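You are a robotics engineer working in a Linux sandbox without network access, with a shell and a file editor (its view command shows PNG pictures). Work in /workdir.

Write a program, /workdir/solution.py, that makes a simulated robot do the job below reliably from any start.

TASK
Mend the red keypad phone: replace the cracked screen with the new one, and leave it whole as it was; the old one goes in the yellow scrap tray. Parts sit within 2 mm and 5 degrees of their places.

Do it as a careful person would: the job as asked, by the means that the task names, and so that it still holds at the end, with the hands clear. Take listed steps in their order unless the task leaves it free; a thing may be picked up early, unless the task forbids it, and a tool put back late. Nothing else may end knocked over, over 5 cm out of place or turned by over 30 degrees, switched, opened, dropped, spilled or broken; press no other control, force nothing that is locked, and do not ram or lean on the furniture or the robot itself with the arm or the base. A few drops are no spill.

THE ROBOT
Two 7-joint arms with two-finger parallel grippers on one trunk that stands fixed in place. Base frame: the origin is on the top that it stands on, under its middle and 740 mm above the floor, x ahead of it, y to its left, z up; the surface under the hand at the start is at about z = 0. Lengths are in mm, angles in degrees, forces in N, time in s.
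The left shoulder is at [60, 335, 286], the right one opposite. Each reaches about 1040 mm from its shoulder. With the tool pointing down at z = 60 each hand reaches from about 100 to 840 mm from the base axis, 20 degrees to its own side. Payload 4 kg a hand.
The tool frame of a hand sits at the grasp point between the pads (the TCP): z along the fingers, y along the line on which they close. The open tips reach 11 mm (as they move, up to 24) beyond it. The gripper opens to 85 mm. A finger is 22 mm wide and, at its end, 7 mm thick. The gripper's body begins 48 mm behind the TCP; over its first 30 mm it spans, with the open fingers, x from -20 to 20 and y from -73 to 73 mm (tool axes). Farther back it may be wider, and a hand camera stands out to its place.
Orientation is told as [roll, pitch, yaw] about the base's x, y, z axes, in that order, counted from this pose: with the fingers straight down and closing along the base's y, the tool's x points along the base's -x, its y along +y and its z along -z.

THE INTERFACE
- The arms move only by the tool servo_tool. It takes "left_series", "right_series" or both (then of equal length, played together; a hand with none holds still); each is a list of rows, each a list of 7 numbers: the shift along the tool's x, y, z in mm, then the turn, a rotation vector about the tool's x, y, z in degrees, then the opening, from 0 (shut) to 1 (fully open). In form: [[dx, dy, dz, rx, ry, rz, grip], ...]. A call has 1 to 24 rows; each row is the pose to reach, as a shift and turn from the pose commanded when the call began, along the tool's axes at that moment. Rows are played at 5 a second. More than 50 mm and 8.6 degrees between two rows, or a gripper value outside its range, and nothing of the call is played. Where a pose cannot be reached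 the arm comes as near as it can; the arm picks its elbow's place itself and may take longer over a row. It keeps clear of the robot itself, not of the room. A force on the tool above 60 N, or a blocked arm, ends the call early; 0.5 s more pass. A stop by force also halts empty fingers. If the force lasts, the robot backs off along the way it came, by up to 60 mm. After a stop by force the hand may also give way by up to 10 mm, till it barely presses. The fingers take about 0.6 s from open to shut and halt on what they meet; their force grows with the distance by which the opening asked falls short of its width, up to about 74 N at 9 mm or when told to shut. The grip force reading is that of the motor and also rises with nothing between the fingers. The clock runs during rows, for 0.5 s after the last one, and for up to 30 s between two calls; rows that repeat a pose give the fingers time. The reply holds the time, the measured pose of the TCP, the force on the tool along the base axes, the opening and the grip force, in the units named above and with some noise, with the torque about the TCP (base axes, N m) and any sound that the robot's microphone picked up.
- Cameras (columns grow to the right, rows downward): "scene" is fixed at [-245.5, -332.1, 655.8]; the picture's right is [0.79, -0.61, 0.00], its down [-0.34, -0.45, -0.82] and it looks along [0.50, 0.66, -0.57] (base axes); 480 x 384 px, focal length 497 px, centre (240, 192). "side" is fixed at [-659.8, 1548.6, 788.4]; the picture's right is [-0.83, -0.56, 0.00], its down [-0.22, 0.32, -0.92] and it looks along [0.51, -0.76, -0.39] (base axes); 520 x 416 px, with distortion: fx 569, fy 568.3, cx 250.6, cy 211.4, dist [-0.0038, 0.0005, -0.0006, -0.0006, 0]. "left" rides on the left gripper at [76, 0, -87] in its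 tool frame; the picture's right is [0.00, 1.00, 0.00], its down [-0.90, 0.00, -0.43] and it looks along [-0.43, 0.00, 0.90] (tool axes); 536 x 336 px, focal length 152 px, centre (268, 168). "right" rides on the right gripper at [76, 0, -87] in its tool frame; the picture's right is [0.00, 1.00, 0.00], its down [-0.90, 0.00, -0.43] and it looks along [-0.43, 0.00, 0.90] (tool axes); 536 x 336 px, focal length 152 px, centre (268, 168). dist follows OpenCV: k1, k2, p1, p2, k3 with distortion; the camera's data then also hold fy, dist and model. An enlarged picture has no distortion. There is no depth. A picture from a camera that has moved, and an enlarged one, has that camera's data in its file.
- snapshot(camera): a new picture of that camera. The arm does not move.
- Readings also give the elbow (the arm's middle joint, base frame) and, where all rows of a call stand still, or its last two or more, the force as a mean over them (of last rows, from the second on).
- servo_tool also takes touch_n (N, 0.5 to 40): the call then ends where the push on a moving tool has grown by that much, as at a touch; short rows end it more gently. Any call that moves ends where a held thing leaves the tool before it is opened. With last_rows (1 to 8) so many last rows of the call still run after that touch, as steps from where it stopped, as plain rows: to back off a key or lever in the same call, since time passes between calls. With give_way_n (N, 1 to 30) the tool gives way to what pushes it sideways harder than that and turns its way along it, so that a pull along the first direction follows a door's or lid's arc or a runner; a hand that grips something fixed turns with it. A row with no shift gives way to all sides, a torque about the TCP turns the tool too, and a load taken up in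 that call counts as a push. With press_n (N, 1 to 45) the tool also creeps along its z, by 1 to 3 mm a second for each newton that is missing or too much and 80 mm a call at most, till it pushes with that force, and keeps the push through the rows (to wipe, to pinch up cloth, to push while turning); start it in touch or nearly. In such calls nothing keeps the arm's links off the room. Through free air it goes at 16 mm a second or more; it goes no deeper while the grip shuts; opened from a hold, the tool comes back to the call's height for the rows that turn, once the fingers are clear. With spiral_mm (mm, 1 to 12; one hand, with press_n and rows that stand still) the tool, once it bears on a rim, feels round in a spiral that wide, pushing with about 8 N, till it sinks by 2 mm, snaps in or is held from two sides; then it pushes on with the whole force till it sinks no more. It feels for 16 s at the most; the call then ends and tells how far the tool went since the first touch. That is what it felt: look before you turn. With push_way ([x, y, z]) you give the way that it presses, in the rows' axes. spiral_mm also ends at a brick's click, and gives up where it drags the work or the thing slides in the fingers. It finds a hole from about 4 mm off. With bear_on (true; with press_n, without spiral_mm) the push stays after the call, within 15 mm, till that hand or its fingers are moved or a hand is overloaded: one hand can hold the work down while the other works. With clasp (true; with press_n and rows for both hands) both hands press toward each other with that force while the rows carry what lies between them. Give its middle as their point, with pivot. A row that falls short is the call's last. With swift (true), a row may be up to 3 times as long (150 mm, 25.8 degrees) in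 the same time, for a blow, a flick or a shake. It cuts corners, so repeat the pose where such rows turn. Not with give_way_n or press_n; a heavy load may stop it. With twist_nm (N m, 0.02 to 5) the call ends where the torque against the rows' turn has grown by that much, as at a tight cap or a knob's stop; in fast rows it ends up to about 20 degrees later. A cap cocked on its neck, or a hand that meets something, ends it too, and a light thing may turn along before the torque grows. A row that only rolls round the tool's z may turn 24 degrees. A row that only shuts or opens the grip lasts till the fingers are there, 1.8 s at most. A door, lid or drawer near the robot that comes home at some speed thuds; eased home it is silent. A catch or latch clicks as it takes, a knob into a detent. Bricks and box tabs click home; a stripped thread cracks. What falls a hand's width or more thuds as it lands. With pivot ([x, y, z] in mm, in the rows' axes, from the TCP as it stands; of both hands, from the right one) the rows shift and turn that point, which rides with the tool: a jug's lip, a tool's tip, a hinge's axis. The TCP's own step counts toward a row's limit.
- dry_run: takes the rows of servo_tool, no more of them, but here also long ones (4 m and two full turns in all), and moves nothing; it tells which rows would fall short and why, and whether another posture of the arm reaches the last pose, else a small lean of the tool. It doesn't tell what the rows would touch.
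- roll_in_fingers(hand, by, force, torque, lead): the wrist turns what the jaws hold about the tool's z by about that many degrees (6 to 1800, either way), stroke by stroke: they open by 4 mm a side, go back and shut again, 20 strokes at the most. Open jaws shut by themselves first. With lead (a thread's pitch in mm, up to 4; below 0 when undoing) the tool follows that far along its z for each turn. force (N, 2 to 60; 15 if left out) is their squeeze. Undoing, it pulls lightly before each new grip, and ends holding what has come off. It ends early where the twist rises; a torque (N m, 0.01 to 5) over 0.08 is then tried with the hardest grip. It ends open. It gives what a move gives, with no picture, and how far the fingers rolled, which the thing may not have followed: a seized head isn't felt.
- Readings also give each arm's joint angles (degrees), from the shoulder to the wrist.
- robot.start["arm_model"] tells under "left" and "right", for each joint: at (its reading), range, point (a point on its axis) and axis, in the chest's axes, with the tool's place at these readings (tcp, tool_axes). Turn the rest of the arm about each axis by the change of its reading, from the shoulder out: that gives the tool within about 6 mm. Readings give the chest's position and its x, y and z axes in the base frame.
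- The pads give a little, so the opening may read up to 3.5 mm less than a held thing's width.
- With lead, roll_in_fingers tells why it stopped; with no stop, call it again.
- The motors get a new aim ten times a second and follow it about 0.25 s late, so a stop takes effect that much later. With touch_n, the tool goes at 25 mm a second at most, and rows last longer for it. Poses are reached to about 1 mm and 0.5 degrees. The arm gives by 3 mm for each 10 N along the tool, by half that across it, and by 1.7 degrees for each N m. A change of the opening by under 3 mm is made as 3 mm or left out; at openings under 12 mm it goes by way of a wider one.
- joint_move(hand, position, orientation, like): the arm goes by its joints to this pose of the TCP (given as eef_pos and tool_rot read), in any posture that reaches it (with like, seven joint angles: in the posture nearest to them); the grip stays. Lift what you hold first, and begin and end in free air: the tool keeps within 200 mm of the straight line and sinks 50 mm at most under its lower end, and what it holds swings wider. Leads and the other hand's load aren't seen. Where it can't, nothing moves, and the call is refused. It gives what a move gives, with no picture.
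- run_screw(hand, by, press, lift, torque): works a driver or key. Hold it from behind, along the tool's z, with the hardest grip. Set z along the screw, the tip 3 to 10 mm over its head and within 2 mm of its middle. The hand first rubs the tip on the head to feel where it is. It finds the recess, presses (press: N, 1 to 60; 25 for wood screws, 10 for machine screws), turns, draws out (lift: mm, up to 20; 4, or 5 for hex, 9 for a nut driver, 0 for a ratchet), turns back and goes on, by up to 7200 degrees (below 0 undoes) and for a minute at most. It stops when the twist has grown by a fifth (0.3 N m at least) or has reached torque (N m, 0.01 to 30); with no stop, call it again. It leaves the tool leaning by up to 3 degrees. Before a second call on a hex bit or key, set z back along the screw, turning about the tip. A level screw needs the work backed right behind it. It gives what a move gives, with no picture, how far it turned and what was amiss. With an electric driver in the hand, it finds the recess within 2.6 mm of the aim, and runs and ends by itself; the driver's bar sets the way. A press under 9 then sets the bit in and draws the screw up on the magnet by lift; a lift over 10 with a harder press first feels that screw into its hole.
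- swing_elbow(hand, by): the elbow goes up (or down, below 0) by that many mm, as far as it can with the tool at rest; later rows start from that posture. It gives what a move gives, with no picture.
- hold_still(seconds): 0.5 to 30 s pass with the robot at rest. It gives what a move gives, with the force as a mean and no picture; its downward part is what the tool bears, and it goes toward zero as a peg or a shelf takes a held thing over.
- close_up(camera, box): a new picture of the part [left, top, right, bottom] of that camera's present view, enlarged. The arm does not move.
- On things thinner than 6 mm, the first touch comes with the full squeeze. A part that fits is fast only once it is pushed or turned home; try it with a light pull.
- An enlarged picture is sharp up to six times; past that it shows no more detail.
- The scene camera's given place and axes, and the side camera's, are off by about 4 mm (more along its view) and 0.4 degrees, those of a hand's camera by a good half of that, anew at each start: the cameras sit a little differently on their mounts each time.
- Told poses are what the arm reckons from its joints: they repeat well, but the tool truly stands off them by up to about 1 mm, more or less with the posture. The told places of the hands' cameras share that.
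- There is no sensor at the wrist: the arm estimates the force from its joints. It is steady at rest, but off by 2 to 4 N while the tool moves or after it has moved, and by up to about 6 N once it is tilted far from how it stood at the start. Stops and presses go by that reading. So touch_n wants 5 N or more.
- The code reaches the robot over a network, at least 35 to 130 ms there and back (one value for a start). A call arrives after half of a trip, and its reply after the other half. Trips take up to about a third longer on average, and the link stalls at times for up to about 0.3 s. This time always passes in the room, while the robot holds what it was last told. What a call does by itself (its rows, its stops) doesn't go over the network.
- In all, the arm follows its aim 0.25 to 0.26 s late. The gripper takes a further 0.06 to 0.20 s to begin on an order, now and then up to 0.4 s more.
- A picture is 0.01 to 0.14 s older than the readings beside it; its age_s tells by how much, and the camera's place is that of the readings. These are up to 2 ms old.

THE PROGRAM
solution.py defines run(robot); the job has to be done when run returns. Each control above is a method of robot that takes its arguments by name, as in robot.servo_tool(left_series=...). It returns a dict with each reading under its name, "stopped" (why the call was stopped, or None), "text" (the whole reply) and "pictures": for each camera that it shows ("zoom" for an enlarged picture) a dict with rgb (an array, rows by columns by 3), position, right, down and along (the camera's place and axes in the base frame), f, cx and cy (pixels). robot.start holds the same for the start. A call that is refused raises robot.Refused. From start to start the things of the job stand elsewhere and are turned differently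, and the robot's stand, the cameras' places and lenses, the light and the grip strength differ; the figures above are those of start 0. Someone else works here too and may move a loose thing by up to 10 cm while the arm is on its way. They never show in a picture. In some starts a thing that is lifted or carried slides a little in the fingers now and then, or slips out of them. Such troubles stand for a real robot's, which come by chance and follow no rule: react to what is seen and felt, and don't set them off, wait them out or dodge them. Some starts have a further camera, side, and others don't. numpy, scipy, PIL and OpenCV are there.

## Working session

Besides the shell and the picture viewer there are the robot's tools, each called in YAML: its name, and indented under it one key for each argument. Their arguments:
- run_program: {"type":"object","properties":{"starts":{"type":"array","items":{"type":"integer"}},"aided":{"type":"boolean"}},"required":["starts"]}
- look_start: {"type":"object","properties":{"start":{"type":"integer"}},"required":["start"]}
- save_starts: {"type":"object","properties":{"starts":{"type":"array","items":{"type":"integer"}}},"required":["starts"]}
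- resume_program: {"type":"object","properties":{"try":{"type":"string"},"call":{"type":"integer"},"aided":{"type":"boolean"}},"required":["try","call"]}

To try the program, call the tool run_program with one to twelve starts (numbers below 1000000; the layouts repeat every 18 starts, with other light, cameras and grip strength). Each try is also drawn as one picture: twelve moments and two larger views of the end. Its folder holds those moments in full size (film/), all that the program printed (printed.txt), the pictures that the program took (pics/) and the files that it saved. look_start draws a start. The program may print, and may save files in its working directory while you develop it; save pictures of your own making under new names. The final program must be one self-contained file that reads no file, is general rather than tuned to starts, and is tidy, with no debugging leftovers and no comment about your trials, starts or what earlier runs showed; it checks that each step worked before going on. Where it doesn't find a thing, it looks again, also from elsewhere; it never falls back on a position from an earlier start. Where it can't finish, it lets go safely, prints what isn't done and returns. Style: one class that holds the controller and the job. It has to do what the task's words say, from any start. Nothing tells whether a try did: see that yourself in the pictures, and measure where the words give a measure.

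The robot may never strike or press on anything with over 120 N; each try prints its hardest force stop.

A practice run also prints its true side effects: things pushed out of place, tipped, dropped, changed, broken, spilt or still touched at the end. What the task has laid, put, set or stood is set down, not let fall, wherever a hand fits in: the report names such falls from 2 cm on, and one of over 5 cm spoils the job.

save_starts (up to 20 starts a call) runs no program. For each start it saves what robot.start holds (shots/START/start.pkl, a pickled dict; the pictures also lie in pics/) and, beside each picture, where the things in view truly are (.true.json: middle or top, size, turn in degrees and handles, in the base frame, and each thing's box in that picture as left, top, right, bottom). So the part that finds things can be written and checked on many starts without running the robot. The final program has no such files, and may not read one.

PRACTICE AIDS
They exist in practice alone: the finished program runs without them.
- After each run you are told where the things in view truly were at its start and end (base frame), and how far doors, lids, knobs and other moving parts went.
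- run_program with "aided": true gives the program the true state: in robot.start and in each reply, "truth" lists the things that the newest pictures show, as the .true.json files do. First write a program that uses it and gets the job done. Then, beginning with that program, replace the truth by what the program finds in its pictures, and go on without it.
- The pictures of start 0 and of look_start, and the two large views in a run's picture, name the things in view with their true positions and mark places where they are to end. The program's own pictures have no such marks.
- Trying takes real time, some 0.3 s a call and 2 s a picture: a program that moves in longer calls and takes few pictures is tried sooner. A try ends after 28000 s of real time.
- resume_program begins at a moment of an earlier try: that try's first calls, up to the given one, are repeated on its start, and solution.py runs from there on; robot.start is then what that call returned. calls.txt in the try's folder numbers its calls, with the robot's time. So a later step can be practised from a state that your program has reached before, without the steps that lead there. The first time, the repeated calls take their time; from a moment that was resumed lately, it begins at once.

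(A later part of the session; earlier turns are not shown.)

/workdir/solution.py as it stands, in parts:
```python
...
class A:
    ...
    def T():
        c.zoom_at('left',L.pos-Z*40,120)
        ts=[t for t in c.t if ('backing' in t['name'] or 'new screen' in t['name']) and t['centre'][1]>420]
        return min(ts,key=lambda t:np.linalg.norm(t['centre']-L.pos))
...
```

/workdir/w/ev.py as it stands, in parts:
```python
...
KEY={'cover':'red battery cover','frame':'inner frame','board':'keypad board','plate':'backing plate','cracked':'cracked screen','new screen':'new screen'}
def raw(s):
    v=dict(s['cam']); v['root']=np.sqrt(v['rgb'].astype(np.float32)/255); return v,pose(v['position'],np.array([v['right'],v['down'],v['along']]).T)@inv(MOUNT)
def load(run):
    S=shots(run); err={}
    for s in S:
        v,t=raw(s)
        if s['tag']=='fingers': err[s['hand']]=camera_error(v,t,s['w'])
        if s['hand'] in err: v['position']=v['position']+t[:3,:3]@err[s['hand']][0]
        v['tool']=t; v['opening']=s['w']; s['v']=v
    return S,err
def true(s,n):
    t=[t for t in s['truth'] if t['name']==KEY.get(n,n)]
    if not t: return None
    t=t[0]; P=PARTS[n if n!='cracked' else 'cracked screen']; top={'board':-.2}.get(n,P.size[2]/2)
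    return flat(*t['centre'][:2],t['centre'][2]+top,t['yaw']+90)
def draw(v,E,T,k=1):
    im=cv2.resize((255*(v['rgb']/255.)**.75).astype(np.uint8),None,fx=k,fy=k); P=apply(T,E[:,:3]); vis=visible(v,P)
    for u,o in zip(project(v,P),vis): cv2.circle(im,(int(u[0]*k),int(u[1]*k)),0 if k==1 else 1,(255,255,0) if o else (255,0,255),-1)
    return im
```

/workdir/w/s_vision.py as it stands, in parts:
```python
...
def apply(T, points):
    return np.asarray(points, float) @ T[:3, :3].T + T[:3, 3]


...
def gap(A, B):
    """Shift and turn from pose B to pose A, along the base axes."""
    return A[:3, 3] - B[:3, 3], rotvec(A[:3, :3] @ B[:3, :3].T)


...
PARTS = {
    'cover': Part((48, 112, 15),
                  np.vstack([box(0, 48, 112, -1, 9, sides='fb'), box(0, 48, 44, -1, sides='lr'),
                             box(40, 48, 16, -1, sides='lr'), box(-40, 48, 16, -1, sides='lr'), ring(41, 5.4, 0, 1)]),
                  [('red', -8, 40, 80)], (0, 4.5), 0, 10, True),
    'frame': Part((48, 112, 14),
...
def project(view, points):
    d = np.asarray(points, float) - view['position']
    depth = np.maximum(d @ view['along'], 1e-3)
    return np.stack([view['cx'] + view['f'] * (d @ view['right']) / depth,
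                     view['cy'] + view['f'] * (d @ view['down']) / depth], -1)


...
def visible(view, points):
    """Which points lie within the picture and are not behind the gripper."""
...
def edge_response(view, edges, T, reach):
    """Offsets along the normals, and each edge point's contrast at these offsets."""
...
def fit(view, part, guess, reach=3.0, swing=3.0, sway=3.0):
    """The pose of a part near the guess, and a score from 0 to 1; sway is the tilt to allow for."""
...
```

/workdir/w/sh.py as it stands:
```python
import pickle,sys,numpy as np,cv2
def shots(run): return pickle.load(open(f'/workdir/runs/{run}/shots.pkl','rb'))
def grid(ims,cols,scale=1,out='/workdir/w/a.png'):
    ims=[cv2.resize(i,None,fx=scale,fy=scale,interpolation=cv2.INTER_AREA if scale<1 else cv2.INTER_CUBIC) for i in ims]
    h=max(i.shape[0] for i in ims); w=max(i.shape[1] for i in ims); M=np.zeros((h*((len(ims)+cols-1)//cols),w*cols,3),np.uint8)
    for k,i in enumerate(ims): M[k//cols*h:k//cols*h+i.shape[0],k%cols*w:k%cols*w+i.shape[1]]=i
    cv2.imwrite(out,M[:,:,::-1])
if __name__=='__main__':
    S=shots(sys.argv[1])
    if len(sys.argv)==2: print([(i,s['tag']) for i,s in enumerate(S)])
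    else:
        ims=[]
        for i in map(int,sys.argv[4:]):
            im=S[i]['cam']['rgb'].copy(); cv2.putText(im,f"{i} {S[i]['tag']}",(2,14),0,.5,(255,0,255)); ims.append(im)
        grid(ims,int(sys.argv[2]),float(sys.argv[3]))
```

View /workdir/w/a.png

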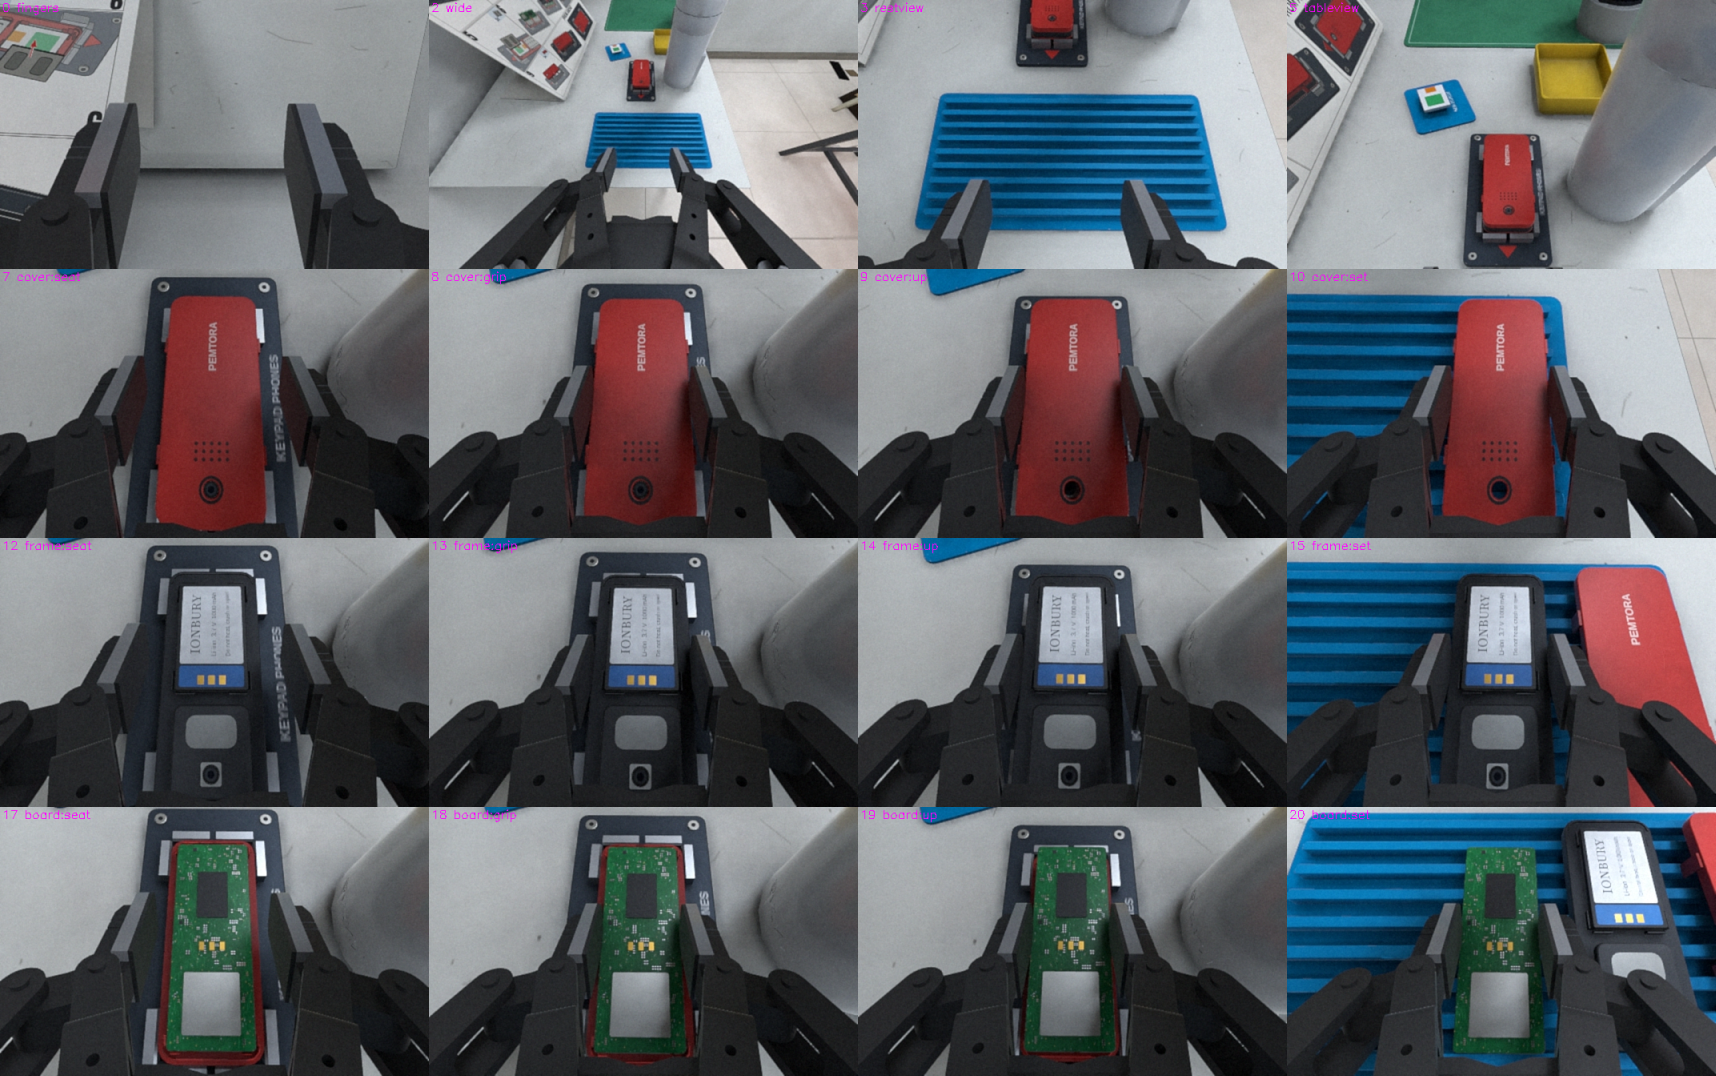

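```bash
cd /workdir; cat > w/e1.py <<'E'
from ev import *
runs=['019_start2']+[f'020_start{i}' for i in (0,1,3,4,5,6,7,8)]
for r in runs:
    S,err=load(r)
    print(r,{h:(e[0],round(e[1],2)) for h,e in err.items()})
    for n in ('cover','frame','board','plate','cracked','new screen'):
        out=[]
        for s in S:
            if s['tag'].split(':')[0]==n and s['tag'].split(':')[-1] in('seat','rest','rest2','hover') and s['truth']:
                try: T=true(s,n)
                except Exception: continue
                if T is None: continue
                P=PARTS[n if n!='cracked' else 'cracked screen']
                F,sc=fit(s['v'],P,T); d=gap(F,T); out.append((s['tag'].split(':')[1],s['hand'][0],s['v']['tool'][:3,:3].T@d[0],d[1],round(sc,2)))
        if r in('020_start3','020_start5'):
            for o in out: print('  ',n,*o)
E
cd w; python3 e1.py
```

```text
019_start2 {'left': (array([ 2.72, -0.31, -3.5 ]), 0.58), 'right': (array([2.57, 2.06, 1.5 ]), 0.64)}
020_start0 {'left': (array([1.58, 1.02, 1.02]), 0.75), 'right': (array([ 2.97, -3.67, -0.33]), 0.83)}
020_start1 {'left': (array([ 4.65, -1.7 ,  0.52]), 0.55), 'right': (array([ 2.35, -1.95,  4.1 ]), 0.49)}
020_start3 {'left': (array([1.12, 0.67, 1.1 ]), 0.58), 'right': (array([4.7 , 0.17, 1.53]), 0.71)}
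   cover seat l [ 3.29 -0.45  1.31] [-0.66 -1.69 -0.19] 0.46
   cover rest l [ 4.1  -0.75  0.1 ] [-0.26 -0.38  0.05] 0.44
   cover rest2 l [ 2.79 -0.46  1.18] [-0.45 -2.14 -0.53] 0.29
   frame seat l [ 2.35 -0.29  2.26] [ 0.89 -0.8  -0.42] 0.41
   frame rest l [ 3.08 -0.57  0.69] [-0.57 -0.18 -0.55] 0.48
   frame rest2 l [ 3.09 -0.99  0.88] [-0.49 -0.08 -0.12] 0.43
   board seat l [ 2.29 -0.38  0.98] [-0.31 -0.73 -0.22] 0.41
   board rest l [ 2.46 -1.06  0.53] [-0.44  0.83  0.07] 0.5
   board rest2 l [ 2.23 -0.98  0.4 ] [-0.7   0.11  0.06] 0.47
   plate seat l [ 2.04 -0.27  2.45] [ 0.65 -0.86 -0.  ] 0.77
   plate rest l [ 2.12 -0.83  1.59] [ 1.07 -0.51 -0.55] 0.86
   plate rest2 l [ 2.19 -0.54  1.44] [ 1.16 -0.8  -0.49] 0.94
   cracked seat l [ 2.63 -0.54  1.72] [ 0.87 -1.3   0.03] 0.79
   cracked rest l [ 2.49 -0.61  1.42] [-0.6   0.09 -0.25] 0.95
   cracked hover r [0.82 0.19 0.26] [-0.95  0.92  0.05] 0.93
   new screen hover r [ 0.23 -0.89  0.76] [-1.06  0.01 -0.45] 0.84
   new screen rest2 l [ 1.53 -0.73  2.43] [ 0.03 -1.28 -0.25] 0.89
020_start4 {'left': (array([ 1.01,  2.6 , -1.43]), 0.56), 'right': (array([-0.33,  0.9 ,  4.44]), 0.67)}
020_start5 {'left': (array([ 0.43, -0.6 ,  3.15]), 0.72), 'right': (array([0.79, 0.63, 0.85]), 0.48)}
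   cover seat l [ 1.87 -0.25  0.86] [-0.31 -1.29 -0.16] 0.53
   cover rest l [ 2.88 -0.25 -0.5 ] [-0.25 -0.16 -0.12] 0.55
   cover rest2 l [ 2.27  0.1  -0.03] [ 0.82 -0.66  0.05] 0.54
   frame seat l [ 1.35 -0.15  1.36] [-0.34  0.04 -0.28] 0.47
   frame rest l [2.57 0.34 0.9 ] [-0.44 -0.16 -0.27] 0.53
   frame rest2 l [2.01 0.44 0.52] [-0.23 -0.26  0.25] 0.53
   board seat l [ 1.31 -0.27  0.17] [-1.54 -0.03 -0.09] 0.53
   board rest l [1.21 0.05 0.1 ] [-1.25  0.03 -0.26] 0.54
   board rest2 l [1.01 0.16 1.02] [-1.4  -0.05 -0.24] 0.49
   plate seat l [0.86 0.08 1.66] [ 1.08 -1.14  0.02] 0.81
   plate rest l [1.6  0.15 1.34] [1.47 0.04 0.17] 0.88
   plate rest2 l [1.49 0.27 1.3 ] [1.49 0.04 0.17] 0.94
   cracked seat l [1.47 0.1  0.88] [ 0.57 -0.78 -0.12] 0.79
   cracked rest l [ 1.38 -0.06  1.22] [-0.29 -0.33 -0.22] 0.92
   cracked hover r [ 3.07  0.   -0.18] [-0.7   0.45 -0.4 ] 0.79
   new screen hover r [ 2.09 -0.94  1.03] [-0.01  1.02 -0.3 ] 0.73
   new screen rest2 l [ 0.56 -0.3   2.36] [ 0.39 -0.24  0.3 ] 0.85
020_start6 {'left': (array([4.03, 0.17, 1.3 ]), 0.6), 'right': (array([ 1.75, -0.31, -0.89]), 0.66)}
020_start7 {'left': (array([0.7 , 0.8 , 1.48]), 0.78), 'right': (array([ 0.98, -1.01, -1.45]), 0.75)}
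020_start8 {'left': (array([-0.04,  1.13,  4.99]), 0.85), 'right': (array([0.65, 0.38, 2.03]), 0.69)}
```

```bash
cd /workdir/w; cat > e2.py <<'E'
from ev import *
S,err=load(sys.argv[1]); ims=[]
for i in map(int,sys.argv[2:]):
    s=S[i]; n=s['tag'].split(':')[0]; P=PARTS[n if n!='cracked' else 'cracked screen']
    F,sc=fit(s['v'],P,true(s,n),4); im=draw(s['v'],P.edges,F,3); u=project(s['v'],F[:3,3])*3
    x=int(np.clip(u[0]-260,0,im.shape[1]-520)); ims.append(im[:,x:x+520])
grid(ims,len(ims))
E
python3 e2.py 020_start3 7 12 17
```

```text
(no output)
```

View /workdir/w/a.png

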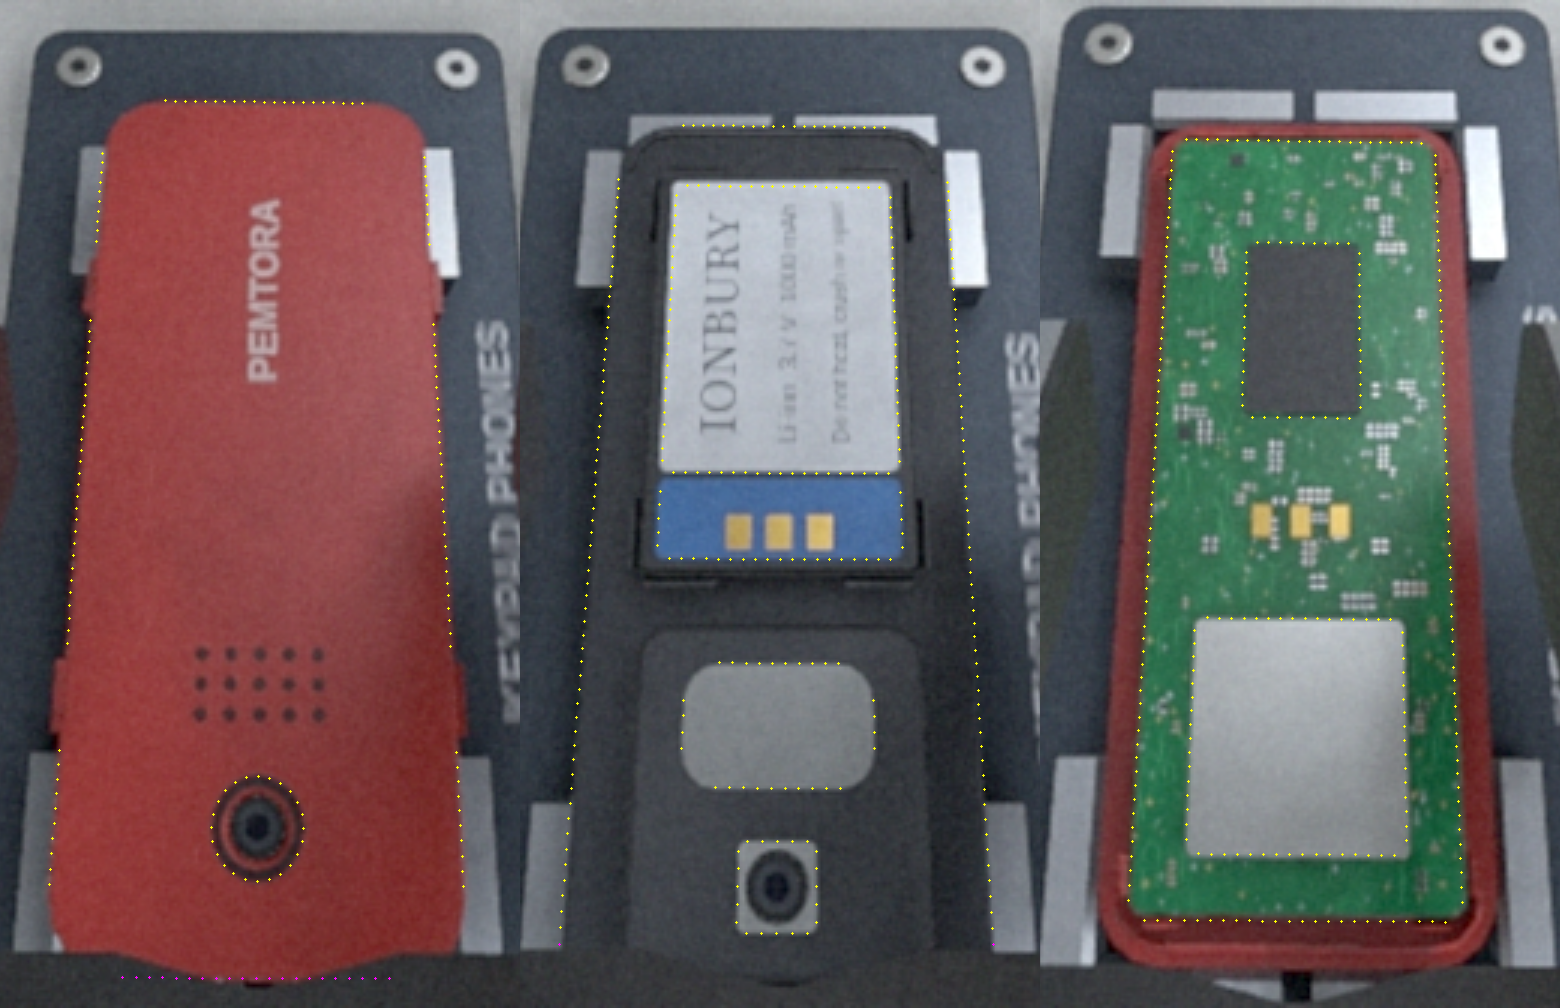

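```bash
cd /workdir/w; cat > e3.py <<'E'
from ev import *
import scipy.sparse as sp, scipy.sparse.linalg as sl
runs=['019_start2']+[f'020_start{i}' for i in (0,1,3,4,5,6,7,8)]
def segs(E):
    ids=np.zeros(len(E),int); k=0
    for i in range(1,len(E)):
        same=np.allclose(E[i,3:6],E[i-1,3:6]) and np.linalg.norm(E[i,:3]-E[i-1,:3])<2.2
        isring=lambda e: abs(np.hypot(e[0],e[1]-41)-np.hypot(*(E[-1,:2]-(0,41))))<.01 and n=='cover'
        if not same and not (isring(E[i]) and isring(E[i-1])): k+=1
        ids[i]=k
    return ids
idx={}
def var(k): return idx.setdefault(k,len(idx))
rows=[];rhs=[];W=[];meta=[]; errs={}
for r in runs:
    S,err=load(r)
    for h in err: errs[r,h]=err[h][0]
    for si,s in enumerate(S):
        n=s['tag'].split(':')[0]; st=s['tag'].split(':')[-1]
        if n not in KEY or st not in('seat','rest','rest2','hover','grip','up','set','left','done') or not s['truth']: continue
        try:
            T=true(s,n); t=[t for t in s['truth'] if t['name']==KEY[n]][0]
        except Exception: continue
        if t['tilt']>0.3: continue
        P=PARTS[n if n!='cracked' else 'cracked screen']; v=s['v']
        F,sc=fit(v,P,T,4)
        if sc<.25 or np.abs(gap(F,T)[1]).max()>3: continue
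        ids=segs(P.edges); vis=visible(v,apply(F,P.edges[:,:3])); E=P.edges[vis]; ids=ids[vis]
        off,con=edge_response(v,E,F,1.2); rr=np.arange(len(E))
        k=np.clip((con*np.exp(-.5*(off/1.2)**2)).argmax(1),1,len(off)-2); a,b,c=con[rr,k-1],con[rr,k],con[rr,k+1]
        found=off[k]+(off[1]-off[0])*np.clip(.5*(a-c)/(a-2*b+c-1e-9),-1,1); ok=(b>=a)&(b>=c)&(b>.04)
        N=E[:,3:6]@F[:3,:3].T; pl=np.cross(apply(F,E[:,:3])+found[:,None]*N-v['position'],np.cross(F[:3,2],N)); pl/=np.linalg.norm(pl,axis=1)[:,None]
        Pt=apply(T,E[:,:3])-v['position']; miss=(Pt*pl).sum(1); Rt=v['tool'][:3,:3]; NT=E[:,3:6]@T[:3,:3].T
        for i in np.where(ok)[0]:
            d={}
            for j in range(3):
                d[var(('c',r,s['hand'],j))]=-(pl[i]@Rt[:,j]); d[var(('r',r,s['hand'],j))]=-np.radians(np.cross(Pt[i],pl[i])@Rt[:,j])
                d[var(('i',r,si,j))]=pl[i][j]
            d[var(('n',n,ids[i]))]=pl[i]@NT[i]; d[var(('z',n,ids[i]))]=pl[i][2]
            rows.append(d); rhs.append(-miss[i]); meta.append((n,ids[i],b[i]))
A=sp.lil_matrix((len(rows),len(idx)))
for i,d in enumerate(rows):
    for j,x in d.items(): A[i,j]=x
A=A.tocsr(); rhs=np.array(rhs); sig={'c':5,'r':.25,'i':.25,'n':1,'z':.5}
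pr=np.array([1/sig[k[0]]**2 for k in idx]); w=np.ones(len(rhs))/.5**2
for it in range(8):
    x=np.linalg.solve((A.T@sp.diags(w)@A).toarray()+np.diag(pr),A.T@(w*rhs)); res=A@x-rhs; w=1/.5**2/(1+(res/.25)**2)
print('res',np.median(np.abs(res)),len(res))
D=[]
for (r,h),e in errs.items():
    if ('c',r,h,0) in idx:
        c=np.array([x[idx['c',r,h,j]] for j in range(3)]); print(r,h,'pad',e,'true',e+c,'diff',c,'rot',np.array([x[idx['r',r,h,j]] for j in range(3)])); D.append(c)
print(np.mean(D,0),np.std(D,0))
for n in KEY:
    E=PARTS[n if n!='cracked' else 'cracked screen'].edges; ids=segs(E); print(n)
    for k in range(ids.max()+1):
        if ('n',n,k) in idx:
            m=np.array([a==n and b==k for a,b,_ in meta]); e=E[ids==k].mean(0)
            print('   ',e[:3],e[3:5],'dn %.2f dz %.2f n %d mad %.2f con %.2f'%(x[idx['n',n,k]],x[idx['z',n,k]],m.sum(),np.median(np.abs(res[m])),np.median([q[2] for q,o in zip(meta,m) if o])))
E
python3 e3.py
```

```text
res 0.06610398060488767 45120
019_start2 left pad [ 2.72 -0.31 -3.5 ] true [ 0.78 -0.23 -4.07] diff [-1.94  0.08 -0.58] rot [ 0.04 -0.06 -0.12]
019_start2 right pad [2.57 2.06 1.5 ] true [0.76 1.28 2.13] diff [-1.81 -0.78  0.63] rot [-0.14  0.02  0.07]
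020_start0 left pad [1.58 1.02 1.02] true [-0.18  0.87  0.14] diff [-1.77 -0.15 -0.88] rot [-0.12 -0.25 -0.07]
020_start0 right pad [ 2.97 -3.67 -0.33] true [ 1.28 -4.45 -0.83] diff [-1.7  -0.77 -0.5 ] rot [ 0.08  0.02 -0.03]
020_start1 left pad [ 4.65 -1.7   0.52] true [ 2.34 -2.26 -0.65] diff [-2.31 -0.56 -1.17] rot [-0.13  0.05 -0.05]
020_start1 right pad [ 2.35 -1.95  4.1 ] true [-0.03 -0.53  4.84] diff [-2.38  1.42  0.74] rot [ 0.19 -0.09  0.11]
020_start3 left pad [1.12 0.67 1.1 ] true [-1.93  0.79 -0.09] diff [-3.05  0.12 -1.19] rot [ 0.06 -0.01 -0.33]
020_start3 right pad [4.7  0.17 1.53] true [3.61 0.54 1.83] diff [-1.09  0.37  0.3 ] rot [ 0.04 -0.03 -0.05]
020_start4 left pad [ 1.01  2.6  -1.43] true [-1.49  2.45 -2.19] diff [-2.5  -0.15 -0.76] rot [ 0.06  0.13 -0.21]
020_start4 right pad [-0.33  0.9   4.44] true [-3.14 -1.1   3.99] diff [-2.81 -2.   -0.45] rot [ 0.22 -0.06 -0.37]
020_start5 left pad [ 0.43 -0.6   3.15] true [-1.53 -0.59  2.31] diff [-1.96  0.01 -0.84] rot [ 0.16  0.05 -0.17]
020_start5 right pad [0.79 0.63 0.85] true [-2.    1.62  1.53] diff [-2.8   0.99  0.68] rot [ 0.35 -0.11  0.05]
020_start6 left pad [4.03 0.17 1.3 ] true [1.78 0.43 0.91] diff [-2.25  0.25 -0.38] rot [-0.11  0.01  0.1 ]
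020_start6 right pad [ 1.75 -0.31 -0.89] true [-0.18 -1.23  0.05] diff [-1.92 -0.92  0.94] rot [-0.2  -0.06 -0.09]
020_start7 left pad [0.7  0.8  1.48] true [-1.08  0.06  0.59] diff [-1.77 -0.74 -0.89] rot [ 0.09 -0.16 -0.18]
020_start7 right pad [ 0.98 -1.01 -1.45] true [-0.39 -1.2  -1.46] diff [-1.37 -0.19 -0.01] rot [-0.05  0.    0.11]
020_start8 left pad [-0.04  1.13  4.99] true [-1.94  1.    3.74] diff [-1.91 -0.13 -1.25] rot [-0.08  0.01  0.12]
020_start8 right pad [0.65 0.38 2.03] true [-2.81  0.64  1.29] diff [-3.45  0.26 -0.74] rot [ 0.14 -0.07  0.02]
[-2.16 -0.16 -0.35] [0.58 0.74 0.7 ]
cover
    [  0. -56.  -1.] [ 0. -1.] dn 0.23 dz 0.12 n 473 mad 0.05 con 0.29
    [-24.   0.  -1.] [-1.  0.] dn 0.03 dz -0.16 n 691 mad 0.12 con 0.36
    [24.  0. -1.] [1. 0.] dn 0.25 dz -0.32 n 880 mad 0.06 con 0.52
    [-24.  40.  -1.] [-1.  0.] dn -0.12 dz -0.05 n 401 mad 0.11 con 0.49
    [24. 40. -1.] [1. 0.] dn 0.10 dz -0.07 n 379 mad 0.08 con 0.45
    [-24. -40.  -1.] [-1.  0.] dn -0.11 dz 0.08 n 358 mad 0.10 con 0.65
    [ 24. -40.  -1.] [1. 0.] dn 0.10 dz 0.01 n 278 mad 0.16 con 0.37
    [-0. 41.  0.] [-0. -0.] dn -0.03 dz -0.19 n 1019 mad 0.06 con 0.39
frame
    [-24.   0.  -5.] [-1.  0.] dn -0.21 dz -0.14 n 1656 mad 0.14 con 0.27
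    [24.  0. -5.] [1. 0.] dn -0.18 dz -0.32 n 1849 mad 0.12 con 0.27
    [  0. -56.  -5.] [ 0. -1.] dn -0.98 dz 0.34 n 575 mad 0.16 con 0.42
    [-11.  25.   0.] [-1.  0.] dn -0.09 dz 0.00 n 186 mad 0.06 con 0.59
    [11. 25.  0.] [1. 0.] dn -0.08 dz 0.03 n 181 mad 0.08 con 0.56
    [-0.  31.5  0. ] [0. 1.] dn -0.03 dz -0.01 n 440 mad 0.06 con 0.61
    [-0.  18.5  0. ] [ 0. -1.] dn 0.02 dz 0.05 n 438 mad 0.08 con 0.62
    [-4.3 41.   0. ] [-1.  0.] dn -0.00 dz 0.01 n 185 mad 0.07 con 0.75
    [ 4.3 41.   0. ] [1. 0.] dn 0.02 dz 0.00 n 182 mad 0.08 con 0.76
    [ 0.  45.3  0. ] [0. 1.] dn -0.18 dz -0.03 n 101 mad 0.06 con 0.80
    [ 0.  36.7  0. ] [ 0. -1.] dn 0.21 dz 0.05 n 230 mad 0.06 con 0.81
    [-15.  -23.6   0. ] [-1.  0.] dn 0.05 dz -0.04 n 1039 mad 0.06 con 0.84
    [ 15.  -23.6   0. ] [1. 0.] dn 0.11 dz -0.01 n 929 mad 0.05 con 0.94
    [ 0.  -3.6  0. ] [0. 1.] dn -0.16 dz -0.12 n 872 mad 0.05 con 0.84
    [  0.  -43.6   0. ] [ 0. -1.] dn 0.28 dz -0.14 n 492 mad 0.06 con 0.84
    [-15.   2.   0.] [-1.  0.] dn -0.03 dz 0.01 n 225 mad 0.05 con 0.34
    [15.  2.  0.] [1. 0.] dn 0.01 dz 0.02 n 210 mad 0.05 con 0.39
    [0.  6.8 0. ] [0. 1.] dn -0.16 dz -0.01 n 724 mad 0.05 con 0.36
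board
    [-19.5   0.    0. ] [-1.  0.] dn -0.13 dz -0.11 n 1854 mad 0.13 con 0.30
    [19.5  0.   0. ] [1. 0.] dn -0.10 dz 0.15 n 2186 mad 0.08 con 0.34
    [-0. 50.  0.] [0. 1.] dn 0.23 dz 0.11 n 340 mad 0.16 con 0.44
    [ -0. -50.   0.] [ 0. -1.] dn -0.31 dz -0.21 n 663 mad 0.08 con 0.27
    [-13.   30.    1.6] [-1.  0.] dn -0.01 dz 0.09 n 666 mad 0.07 con 0.66
    [13.  30.   1.6] [1. 0.] dn -0.04 dz -0.03 n 713 mad 0.06 con 0.61
    [ 0.  43.   1.6] [0. 1.] dn 0.89 dz 0.00 n 592 mad 0.05 con 0.65
    [ 0.  17.   1.6] [ 0. -1.] dn -1.02 dz 0.10 n 712 mad 0.06 con 0.78
    [ -8. -21.   1.] [-1.  0.] dn -0.01 dz 0.08 n 627 mad 0.07 con 0.20
    [  8. -21.   1.] [1. 0.] dn -0.01 dz 0.04 n 634 mad 0.08 con 0.17
    [ 0.  -8.5  1. ] [0. 1.] dn 0.91 dz -0.16 n 405 mad 0.05 con 0.24
    [  0.  -33.5   1. ] [ 0. -1.] dn -0.64 dz -0.35 n 380 mad 0.06 con 0.21
plate
    [-17.   0.   0.] [-1.  0.] dn -0.16 dz -0.05 n 1101 mad 0.10 con 0.59
    [17.  0.  0.] [1. 0.] dn -0.15 dz 0.03 n 1075 mad 0.08 con 0.59
    [-0. 21.  0.] [0. 1.] dn 0.20 dz 0.10 n 1145 mad 0.07 con 0.51
    [ -0. -21.   0.] [ 0. -1.] dn -0.66 dz 0.30 n 1170 mad 0.04 con 0.59
    [-11.  10.   0.] [-1.  0.] dn -0.13 dz 0.02 n 143 mad 0.04 con 0.16
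    [11. 10.  0.] [1. 0.] dn -0.13 dz 0.00 n 159 mad 0.04 con 0.16
    [ 0. 15.  0.] [0. 1.] dn 0.08 dz -0.02 n 589 mad 0.03 con 0.21
    [0. 5. 0.] [ 0. -1.] dn -0.21 dz -0.04 n 587 mad 0.02 con 0.24
    [-11. -10.   0.] [-1.  0.] dn -0.14 dz -0.00 n 157 mad 0.04 con 0.26
    [ 11. -10.   0.] [1. 0.] dn -0.12 dz -0.03 n 161 mad 0.04 con 0.18
    [ 0. -5.  0.] [0. 1.] dn 0.24 dz -0.01 n 583 mad 0.02 con 0.23
    [  0. -15.   0.] [ 0. -1.] dn -0.34 dz -0.09 n 584 mad 0.03 con 0.22
cracked
    [-17.   0.   0.] [-1.  0.] dn -0.24 dz 0.31 n 1363 mad 0.07 con 0.42
    [17.  0.  0.] [1. 0.] dn -0.04 dz 0.30 n 1370 mad 0.08 con 0.48
    [-0. 21.  0.] [0. 1.] dn 0.16 dz -0.56 n 1451 mad 0.05 con 0.41
    [ -0. -21.   0.] [ 0. -1.] dn -0.29 dz -0.06 n 1503 mad 0.06 con 0.45
    [ -7.  -15.5   0. ] [-1.  0.] dn -0.07 dz 0.04 n 472 mad 0.04 con 0.19
    [  7.  -15.5   0. ] [1. 0.] dn 0.28 dz 0.08 n 449 mad 0.15 con 0.47
    [  0. -10.   0.] [0. 1.] dn 0.31 dz 0.38 n 608 mad 0.04 con 0.21
new screen
    [-17.   0.   0.] [-1.  0.] dn -0.18 dz -0.08 n 877 mad 0.08 con 0.66
    [17.  0.  0.] [1. 0.] dn -0.20 dz -0.07 n 878 mad 0.07 con 0.82
    [-0. 21.  0.] [0. 1.] dn -0.22 dz 0.41 n 740 mad 0.04 con 0.67
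    [ -0. -21.   0.] [ 0. -1.] dn -0.23 dz -0.32 n 719 mad 0.07 con 0.62
    [ -7.  -15.5   0. ] [-1.  0.] dn -0.05 dz -0.02 n 233 mad 0.07 con 0.51
    [  7.  -15.5   0. ] [1. 0.] dn -0.11 dz -0.04 n 238 mad 0.05 con 0.54
    [  0. -10.   0.] [0. 1.] dn 0.19 dz 0.32 n 310 mad 0.04 con 0.53
    [-11.   6.   0.] [-1.  0.] dn -0.07 dz 0.04 n 405 mad 0.04 con 0.57
    [11.  6.  0.] [1. 0.] dn -0.15 dz 0.02 n 405 mad 0.05 con 0.63
    [ 0. 16.  0.] [0. 1.] dn -0.03 dz 0.17 n 443 mad 0.05 con 0.60
    [ 0. -4.  0.] [ 0. -1.] dn -0.19 dz 0.34 n 437 mad 0.04 con 0.60
```

```bash
cd /workdir/w; cat > e4.py <<'E'
from ev import *
for r in ('020_start3','020_start5','019_start2'):
    S=shots(r); print(r); last=None
    for i,s in enumerate(S):
        T={t['name']:t for t in s['truth'] or [] if 'centre' in t}
        if 'red faceplate' in T and s['tag'].split(':')[-1] in('seat','grip','up','up2','in','done','empty'):
            f=T['red faceplate']; n=s['tag'].split(':')[0]; t=T.get(KEY.get(n))
            print('  ',s['tag'],f['centre'],f['yaw'],f['tilt'],'|',(t['centre'],t['yaw'],t['tilt']) if t else '')
print(f)
E
python3 e4.py | head -75; python3 sh.py 020_start3 4 0.8 22 28 33 46 47 48 50 51 54 55 58 59 62 63 64 44
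```

```text
020_start3
   cover:seat [175.0, 340.0, 19.0] -90.0 0 | ([175.0, 340.0, 24.0], -90.0, 0)
   cover:grip [175.0, 340.0, 19.0] -90.0 0 | ([175.0, 340.0, 24.0], -90.0, 0)
   cover:up [175.0, 340.0, 19.0] -90.0 0 | ([174.0, 340.0, 39.0], -90.0, 0)
   frame:seat [175.0, 340.0, 19.0] -90.0 0 | ([175.0, 340.0, 24.0], -90.0, 0)
   frame:grip [175.0, 340.0, 19.0] -90.0 0 | ([175.0, 340.0, 24.0], -90.0, 0)
   frame:up [175.0, 340.0, 19.0] -90.0 0 | ([175.0, 340.0, 40.0], -90.0, 0)
   board:seat [175.0, 340.0, 19.0] -90.0 0 | ([175.0, 340.0, 23.0], -90.0, 0)
   board:grip [175.0, 340.0, 19.0] -90.0 0 | ([175.0, 340.0, 23.0], -90.0, 0)
   board:up [175.0, 340.0, 19.0] -90.0 0 | ([175.0, 340.0, 34.0], -90.0, 0)
   plate:seat [175.0, 340.0, 19.0] -90.0 0 | ([175.0, 366.0, 21.0], -90.0, 0)
   plate:grip [175.0, 340.0, 19.0] -90.0 0 | ([174.0, 366.0, 21.0], -90.0, 0)
   plate:up [175.0, 340.0, 19.0] -90.0 0 | ([174.0, 365.0, 33.0], -90.0, 0)
   cracked:seat [175.0, 340.0, 19.0] -90.0 0 | ([175.0, 366.0, 18.0], -90.0, 0)
   cracked:grip [175.0, 340.0, 19.0] -90.0 0 | ([175.0, 366.0, 18.0], -90.0, 0)
   cracked:up [175.0, 340.0, 19.0] -90.0 0 | ([174.0, 366.0, 33.0], -90.0, 0)
   empty [175.0, 340.0, 19.0] -90.0 0 | 
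   cracked:grip [175.0, 340.0, 19.0] -90.0 0 | ([234.0, 502.0, 13.0], -90.0, 0)
   new screen:grip [175.0, 340.0, 19.0] -90.0 0 | ([268.0, 199.0, 13.0], -70.0, 1)
   new screen:up2 [175.0, 340.0, 19.0] -90.0 0 | ([175.0, 365.0, 33.0], -90.0, 0)
   new screen:in [175.0, 340.0, 19.0] -90.0 0 | ([175.0, 366.0, 18.0], -90.0, 0)
   new screen:done [175.0, 340.0, 19.0] -90.0 0 | ([175.0, 366.0, 18.0], -90.0, 0)
   plate:up2 [175.0, 340.0, 19.0] -90.0 0 | ([174.0, 366.0, 34.0], -90.0, 0)
   plate:in [175.0, 340.0, 19.0] -90.0 0 | ([175.0, 366.0, 20.0], -91.0, 0)
   plate:done [175.0, 340.0, 19.0] -90.0 0 | ([175.0, 366.0, 21.0], -90.0, 0)
   board:up2 [175.0, 340.0, 19.0] -90.0 0 | ([175.0, 340.0, 35.0], -91.0, 0)
   board:in [175.0, 340.0, 19.0] -90.0 0 | ([175.0, 340.0, 24.0], -91.0, 0)
   board:done [175.0, 340.0, 19.0] -90.0 0 | ([175.0, 340.0, 24.0], -90.0, 0)
   frame:up2 [175.0, 340.0, 19.0] -90.0 0 | ([174.0, 339.0, 39.0], -90.0, 0)
   frame:in [175.0, 340.0, 19.0] -90.0 0 | ([175.0, 340.0, 25.0], -90.0, 0)
   frame:done [175.0, 340.0, 19.0] -90.0 0 | ([175.0, 340.0, 24.0], -90.0, 0)
   cover:up2 [175.0, 340.0, 19.0] -90.0 0 | ([176.0, 339.0, 40.0], -89.0, 0)
   cover:in [175.0, 340.0, 19.0] -90.0 0 | ([175.0, 340.0, 24.0], -89.0, 0)
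   cover:done [175.0, 340.0, 19.0] -90.0 0 | ([175.0, 340.0, 24.0], -89.0, 0)
020_start5
   board:seat [175.0, 340.0, 19.0] -90.0 0 | ([175.0, 340.0, 23.0], -90.0, 0)
   board:grip [175.0, 340.0, 19.0] -90.0 0 | ([175.0, 340.0, 23.0], -90.0, 0)
   board:up [175.0, 340.0, 19.0] -90.0 0 | ([175.0, 340.0, 35.0], -90.0, 0)
   plate:seat [175.0, 340.0, 19.0] -90.0 0 | ([175.0, 366.0, 21.0], -90.0, 0)
   plate:grip [175.0, 340.0, 19.0] -90.0 0 | ([175.0, 366.0, 21.0], -90.0, 0)
   plate:up [175.0, 340.0, 19.0] -90.0 0 | ([175.0, 366.0, 33.0], -90.0, 0)
   cracked:seat [175.0, 340.0, 19.0] -90.0 0 | ([175.0, 366.0, 18.0], -90.0, 0)
   cracked:grip [175.0, 340.0, 19.0] -90.0 0 | ([175.0, 366.0, 18.0], -90.0, 0)
   cracked:up [175.0, 340.0, 19.0] -90.0 0 | ([175.0, 366.0, 33.0], -90.0, 0)
   empty [175.0, 340.0, 19.0] -90.0 0 | 
   cracked:grip [175.0, 340.0, 19.0] -90.0 0 | ([235.0, 502.0, 13.0], -90.0, 0)
   new screen:grip [175.0, 340.0, 19.0] -90.0 0 | ([268.0, 202.0, 13.0], -111.0, 0)
   new screen:up2 [175.0, 340.0, 19.0] -90.0 0 | ([175.0, 365.0, 33.0], -90.0, 0)
   new screen:in [175.0, 340.0, 19.0] -90.0 0 | ([175.0, 366.0, 18.0], -90.0, 0)
   new screen:done [175.0, 340.0, 19.0] -90.0 0 | ([175.0, 366.0, 18.0], -90.0, 0)
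   plate:up2 [175.0, 340.0, 19.0] -90.0 0 | ([175.0, 366.0, 33.0], -91.0, 0)
   plate:in [175.0, 340.0, 19.0] -90.0 0 | ([175.0, 366.0, 20.0], -91.0, 0)
   plate:done [175.0, 340.0, 19.0] -90.0 0 | ([175.0, 366.0, 21.0], -91.0, 0)
   board:up2 [175.0, 340.0, 19.0] -90.0 0 | ([175.0, 339.0, 35.0], -90.0, 0)
   board:in [175.0, 340.0, 19.0] -90.0 0 | ([175.0, 340.0, 24.0], -90.0, 0)
   board:done [175.0, 340.0, 19.0] -90.0 0 | ([175.0, 340.0, 23.0], -90.0, 0)
   frame:up2 [175.0, 340.0, 19.0] -90.0 0 | ([175.0, 339.0, 39.0], -89.0, 0)
   frame:in [175.0, 340.0, 19.0] -90.0 0 | ([175.0, 340.0, 25.0], -89.0, 0)
   frame:done [175.0, 340.0, 19.0] -90.0 0 | ([175.0, 340.0, 24.0], -89.0, 0)
   cover:up2 [175.0, 340.0, 19.0] -90.0 0 | ([175.0, 338.0, 40.0], -89.0, 0)
   cover:in [175.0, 340.0, 19.0] -90.0 0 | ([175.0, 340.0, 26.0], -89.0, 0)
   cover:done [175.0, 340.0, 19.0] -90.0 0 | ([175.0, 340.0, 24.0], -89.0, 0)
019_start2
   board:seat [175.0, 340.0, 19.0] -90.0 0 | ([175.0, 340.0, 23.0], -90.0, 0)
   board:grip [175.0, 340.0, 19.0] -90.0 0 | ([175.0, 340.0, 23.0], -90.0, 0)
   board:up [175.0, 340.0, 19.0] -90.0 0 | ([175.0, 340.0, 35.0], -90.0, 0)
   plate:seat [175.0, 340.0, 19.0] -90.0 0 | ([175.0, 366.0, 21.0], -90.0, 0)
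   plate:grip [175.0, 340.0, 19.0] -90.0 0 | ([175.0, 365.0, 21.0], -90.0, 0)
   plate:up [175.0, 340.0, 19.0] -90.0 0 | ([175.0, 366.0, 32.0], -90.0, 0)
   cracked:seat [175.0, 340.0, 19.0] -90.0 0 | ([175.0, 366.0, 18.0], -90.0, 0)
   cracked:grip [175.0, 340.0, 19.0] -90.0 0 | ([175.0, 366.0, 18.0], -90.0, 0)
   cracked:up [175.0, 340.0, 19.0] -90.0 0 | ([175.0, 366.0, 33.0], -90.0, 0)
   empty [175.0, 340.0, 19.0] -90.0 0 | 
   cracked:grip [175.0, 340.0, 19.0] -90.0 0 | ([235.0, 502.0, 13.0], -90.0, 0)
   new screen:grip [175.0, 340.0, 19.0] -90.0 0 | ([213.0, 168.0, 13.0], -90.0, 1)
```

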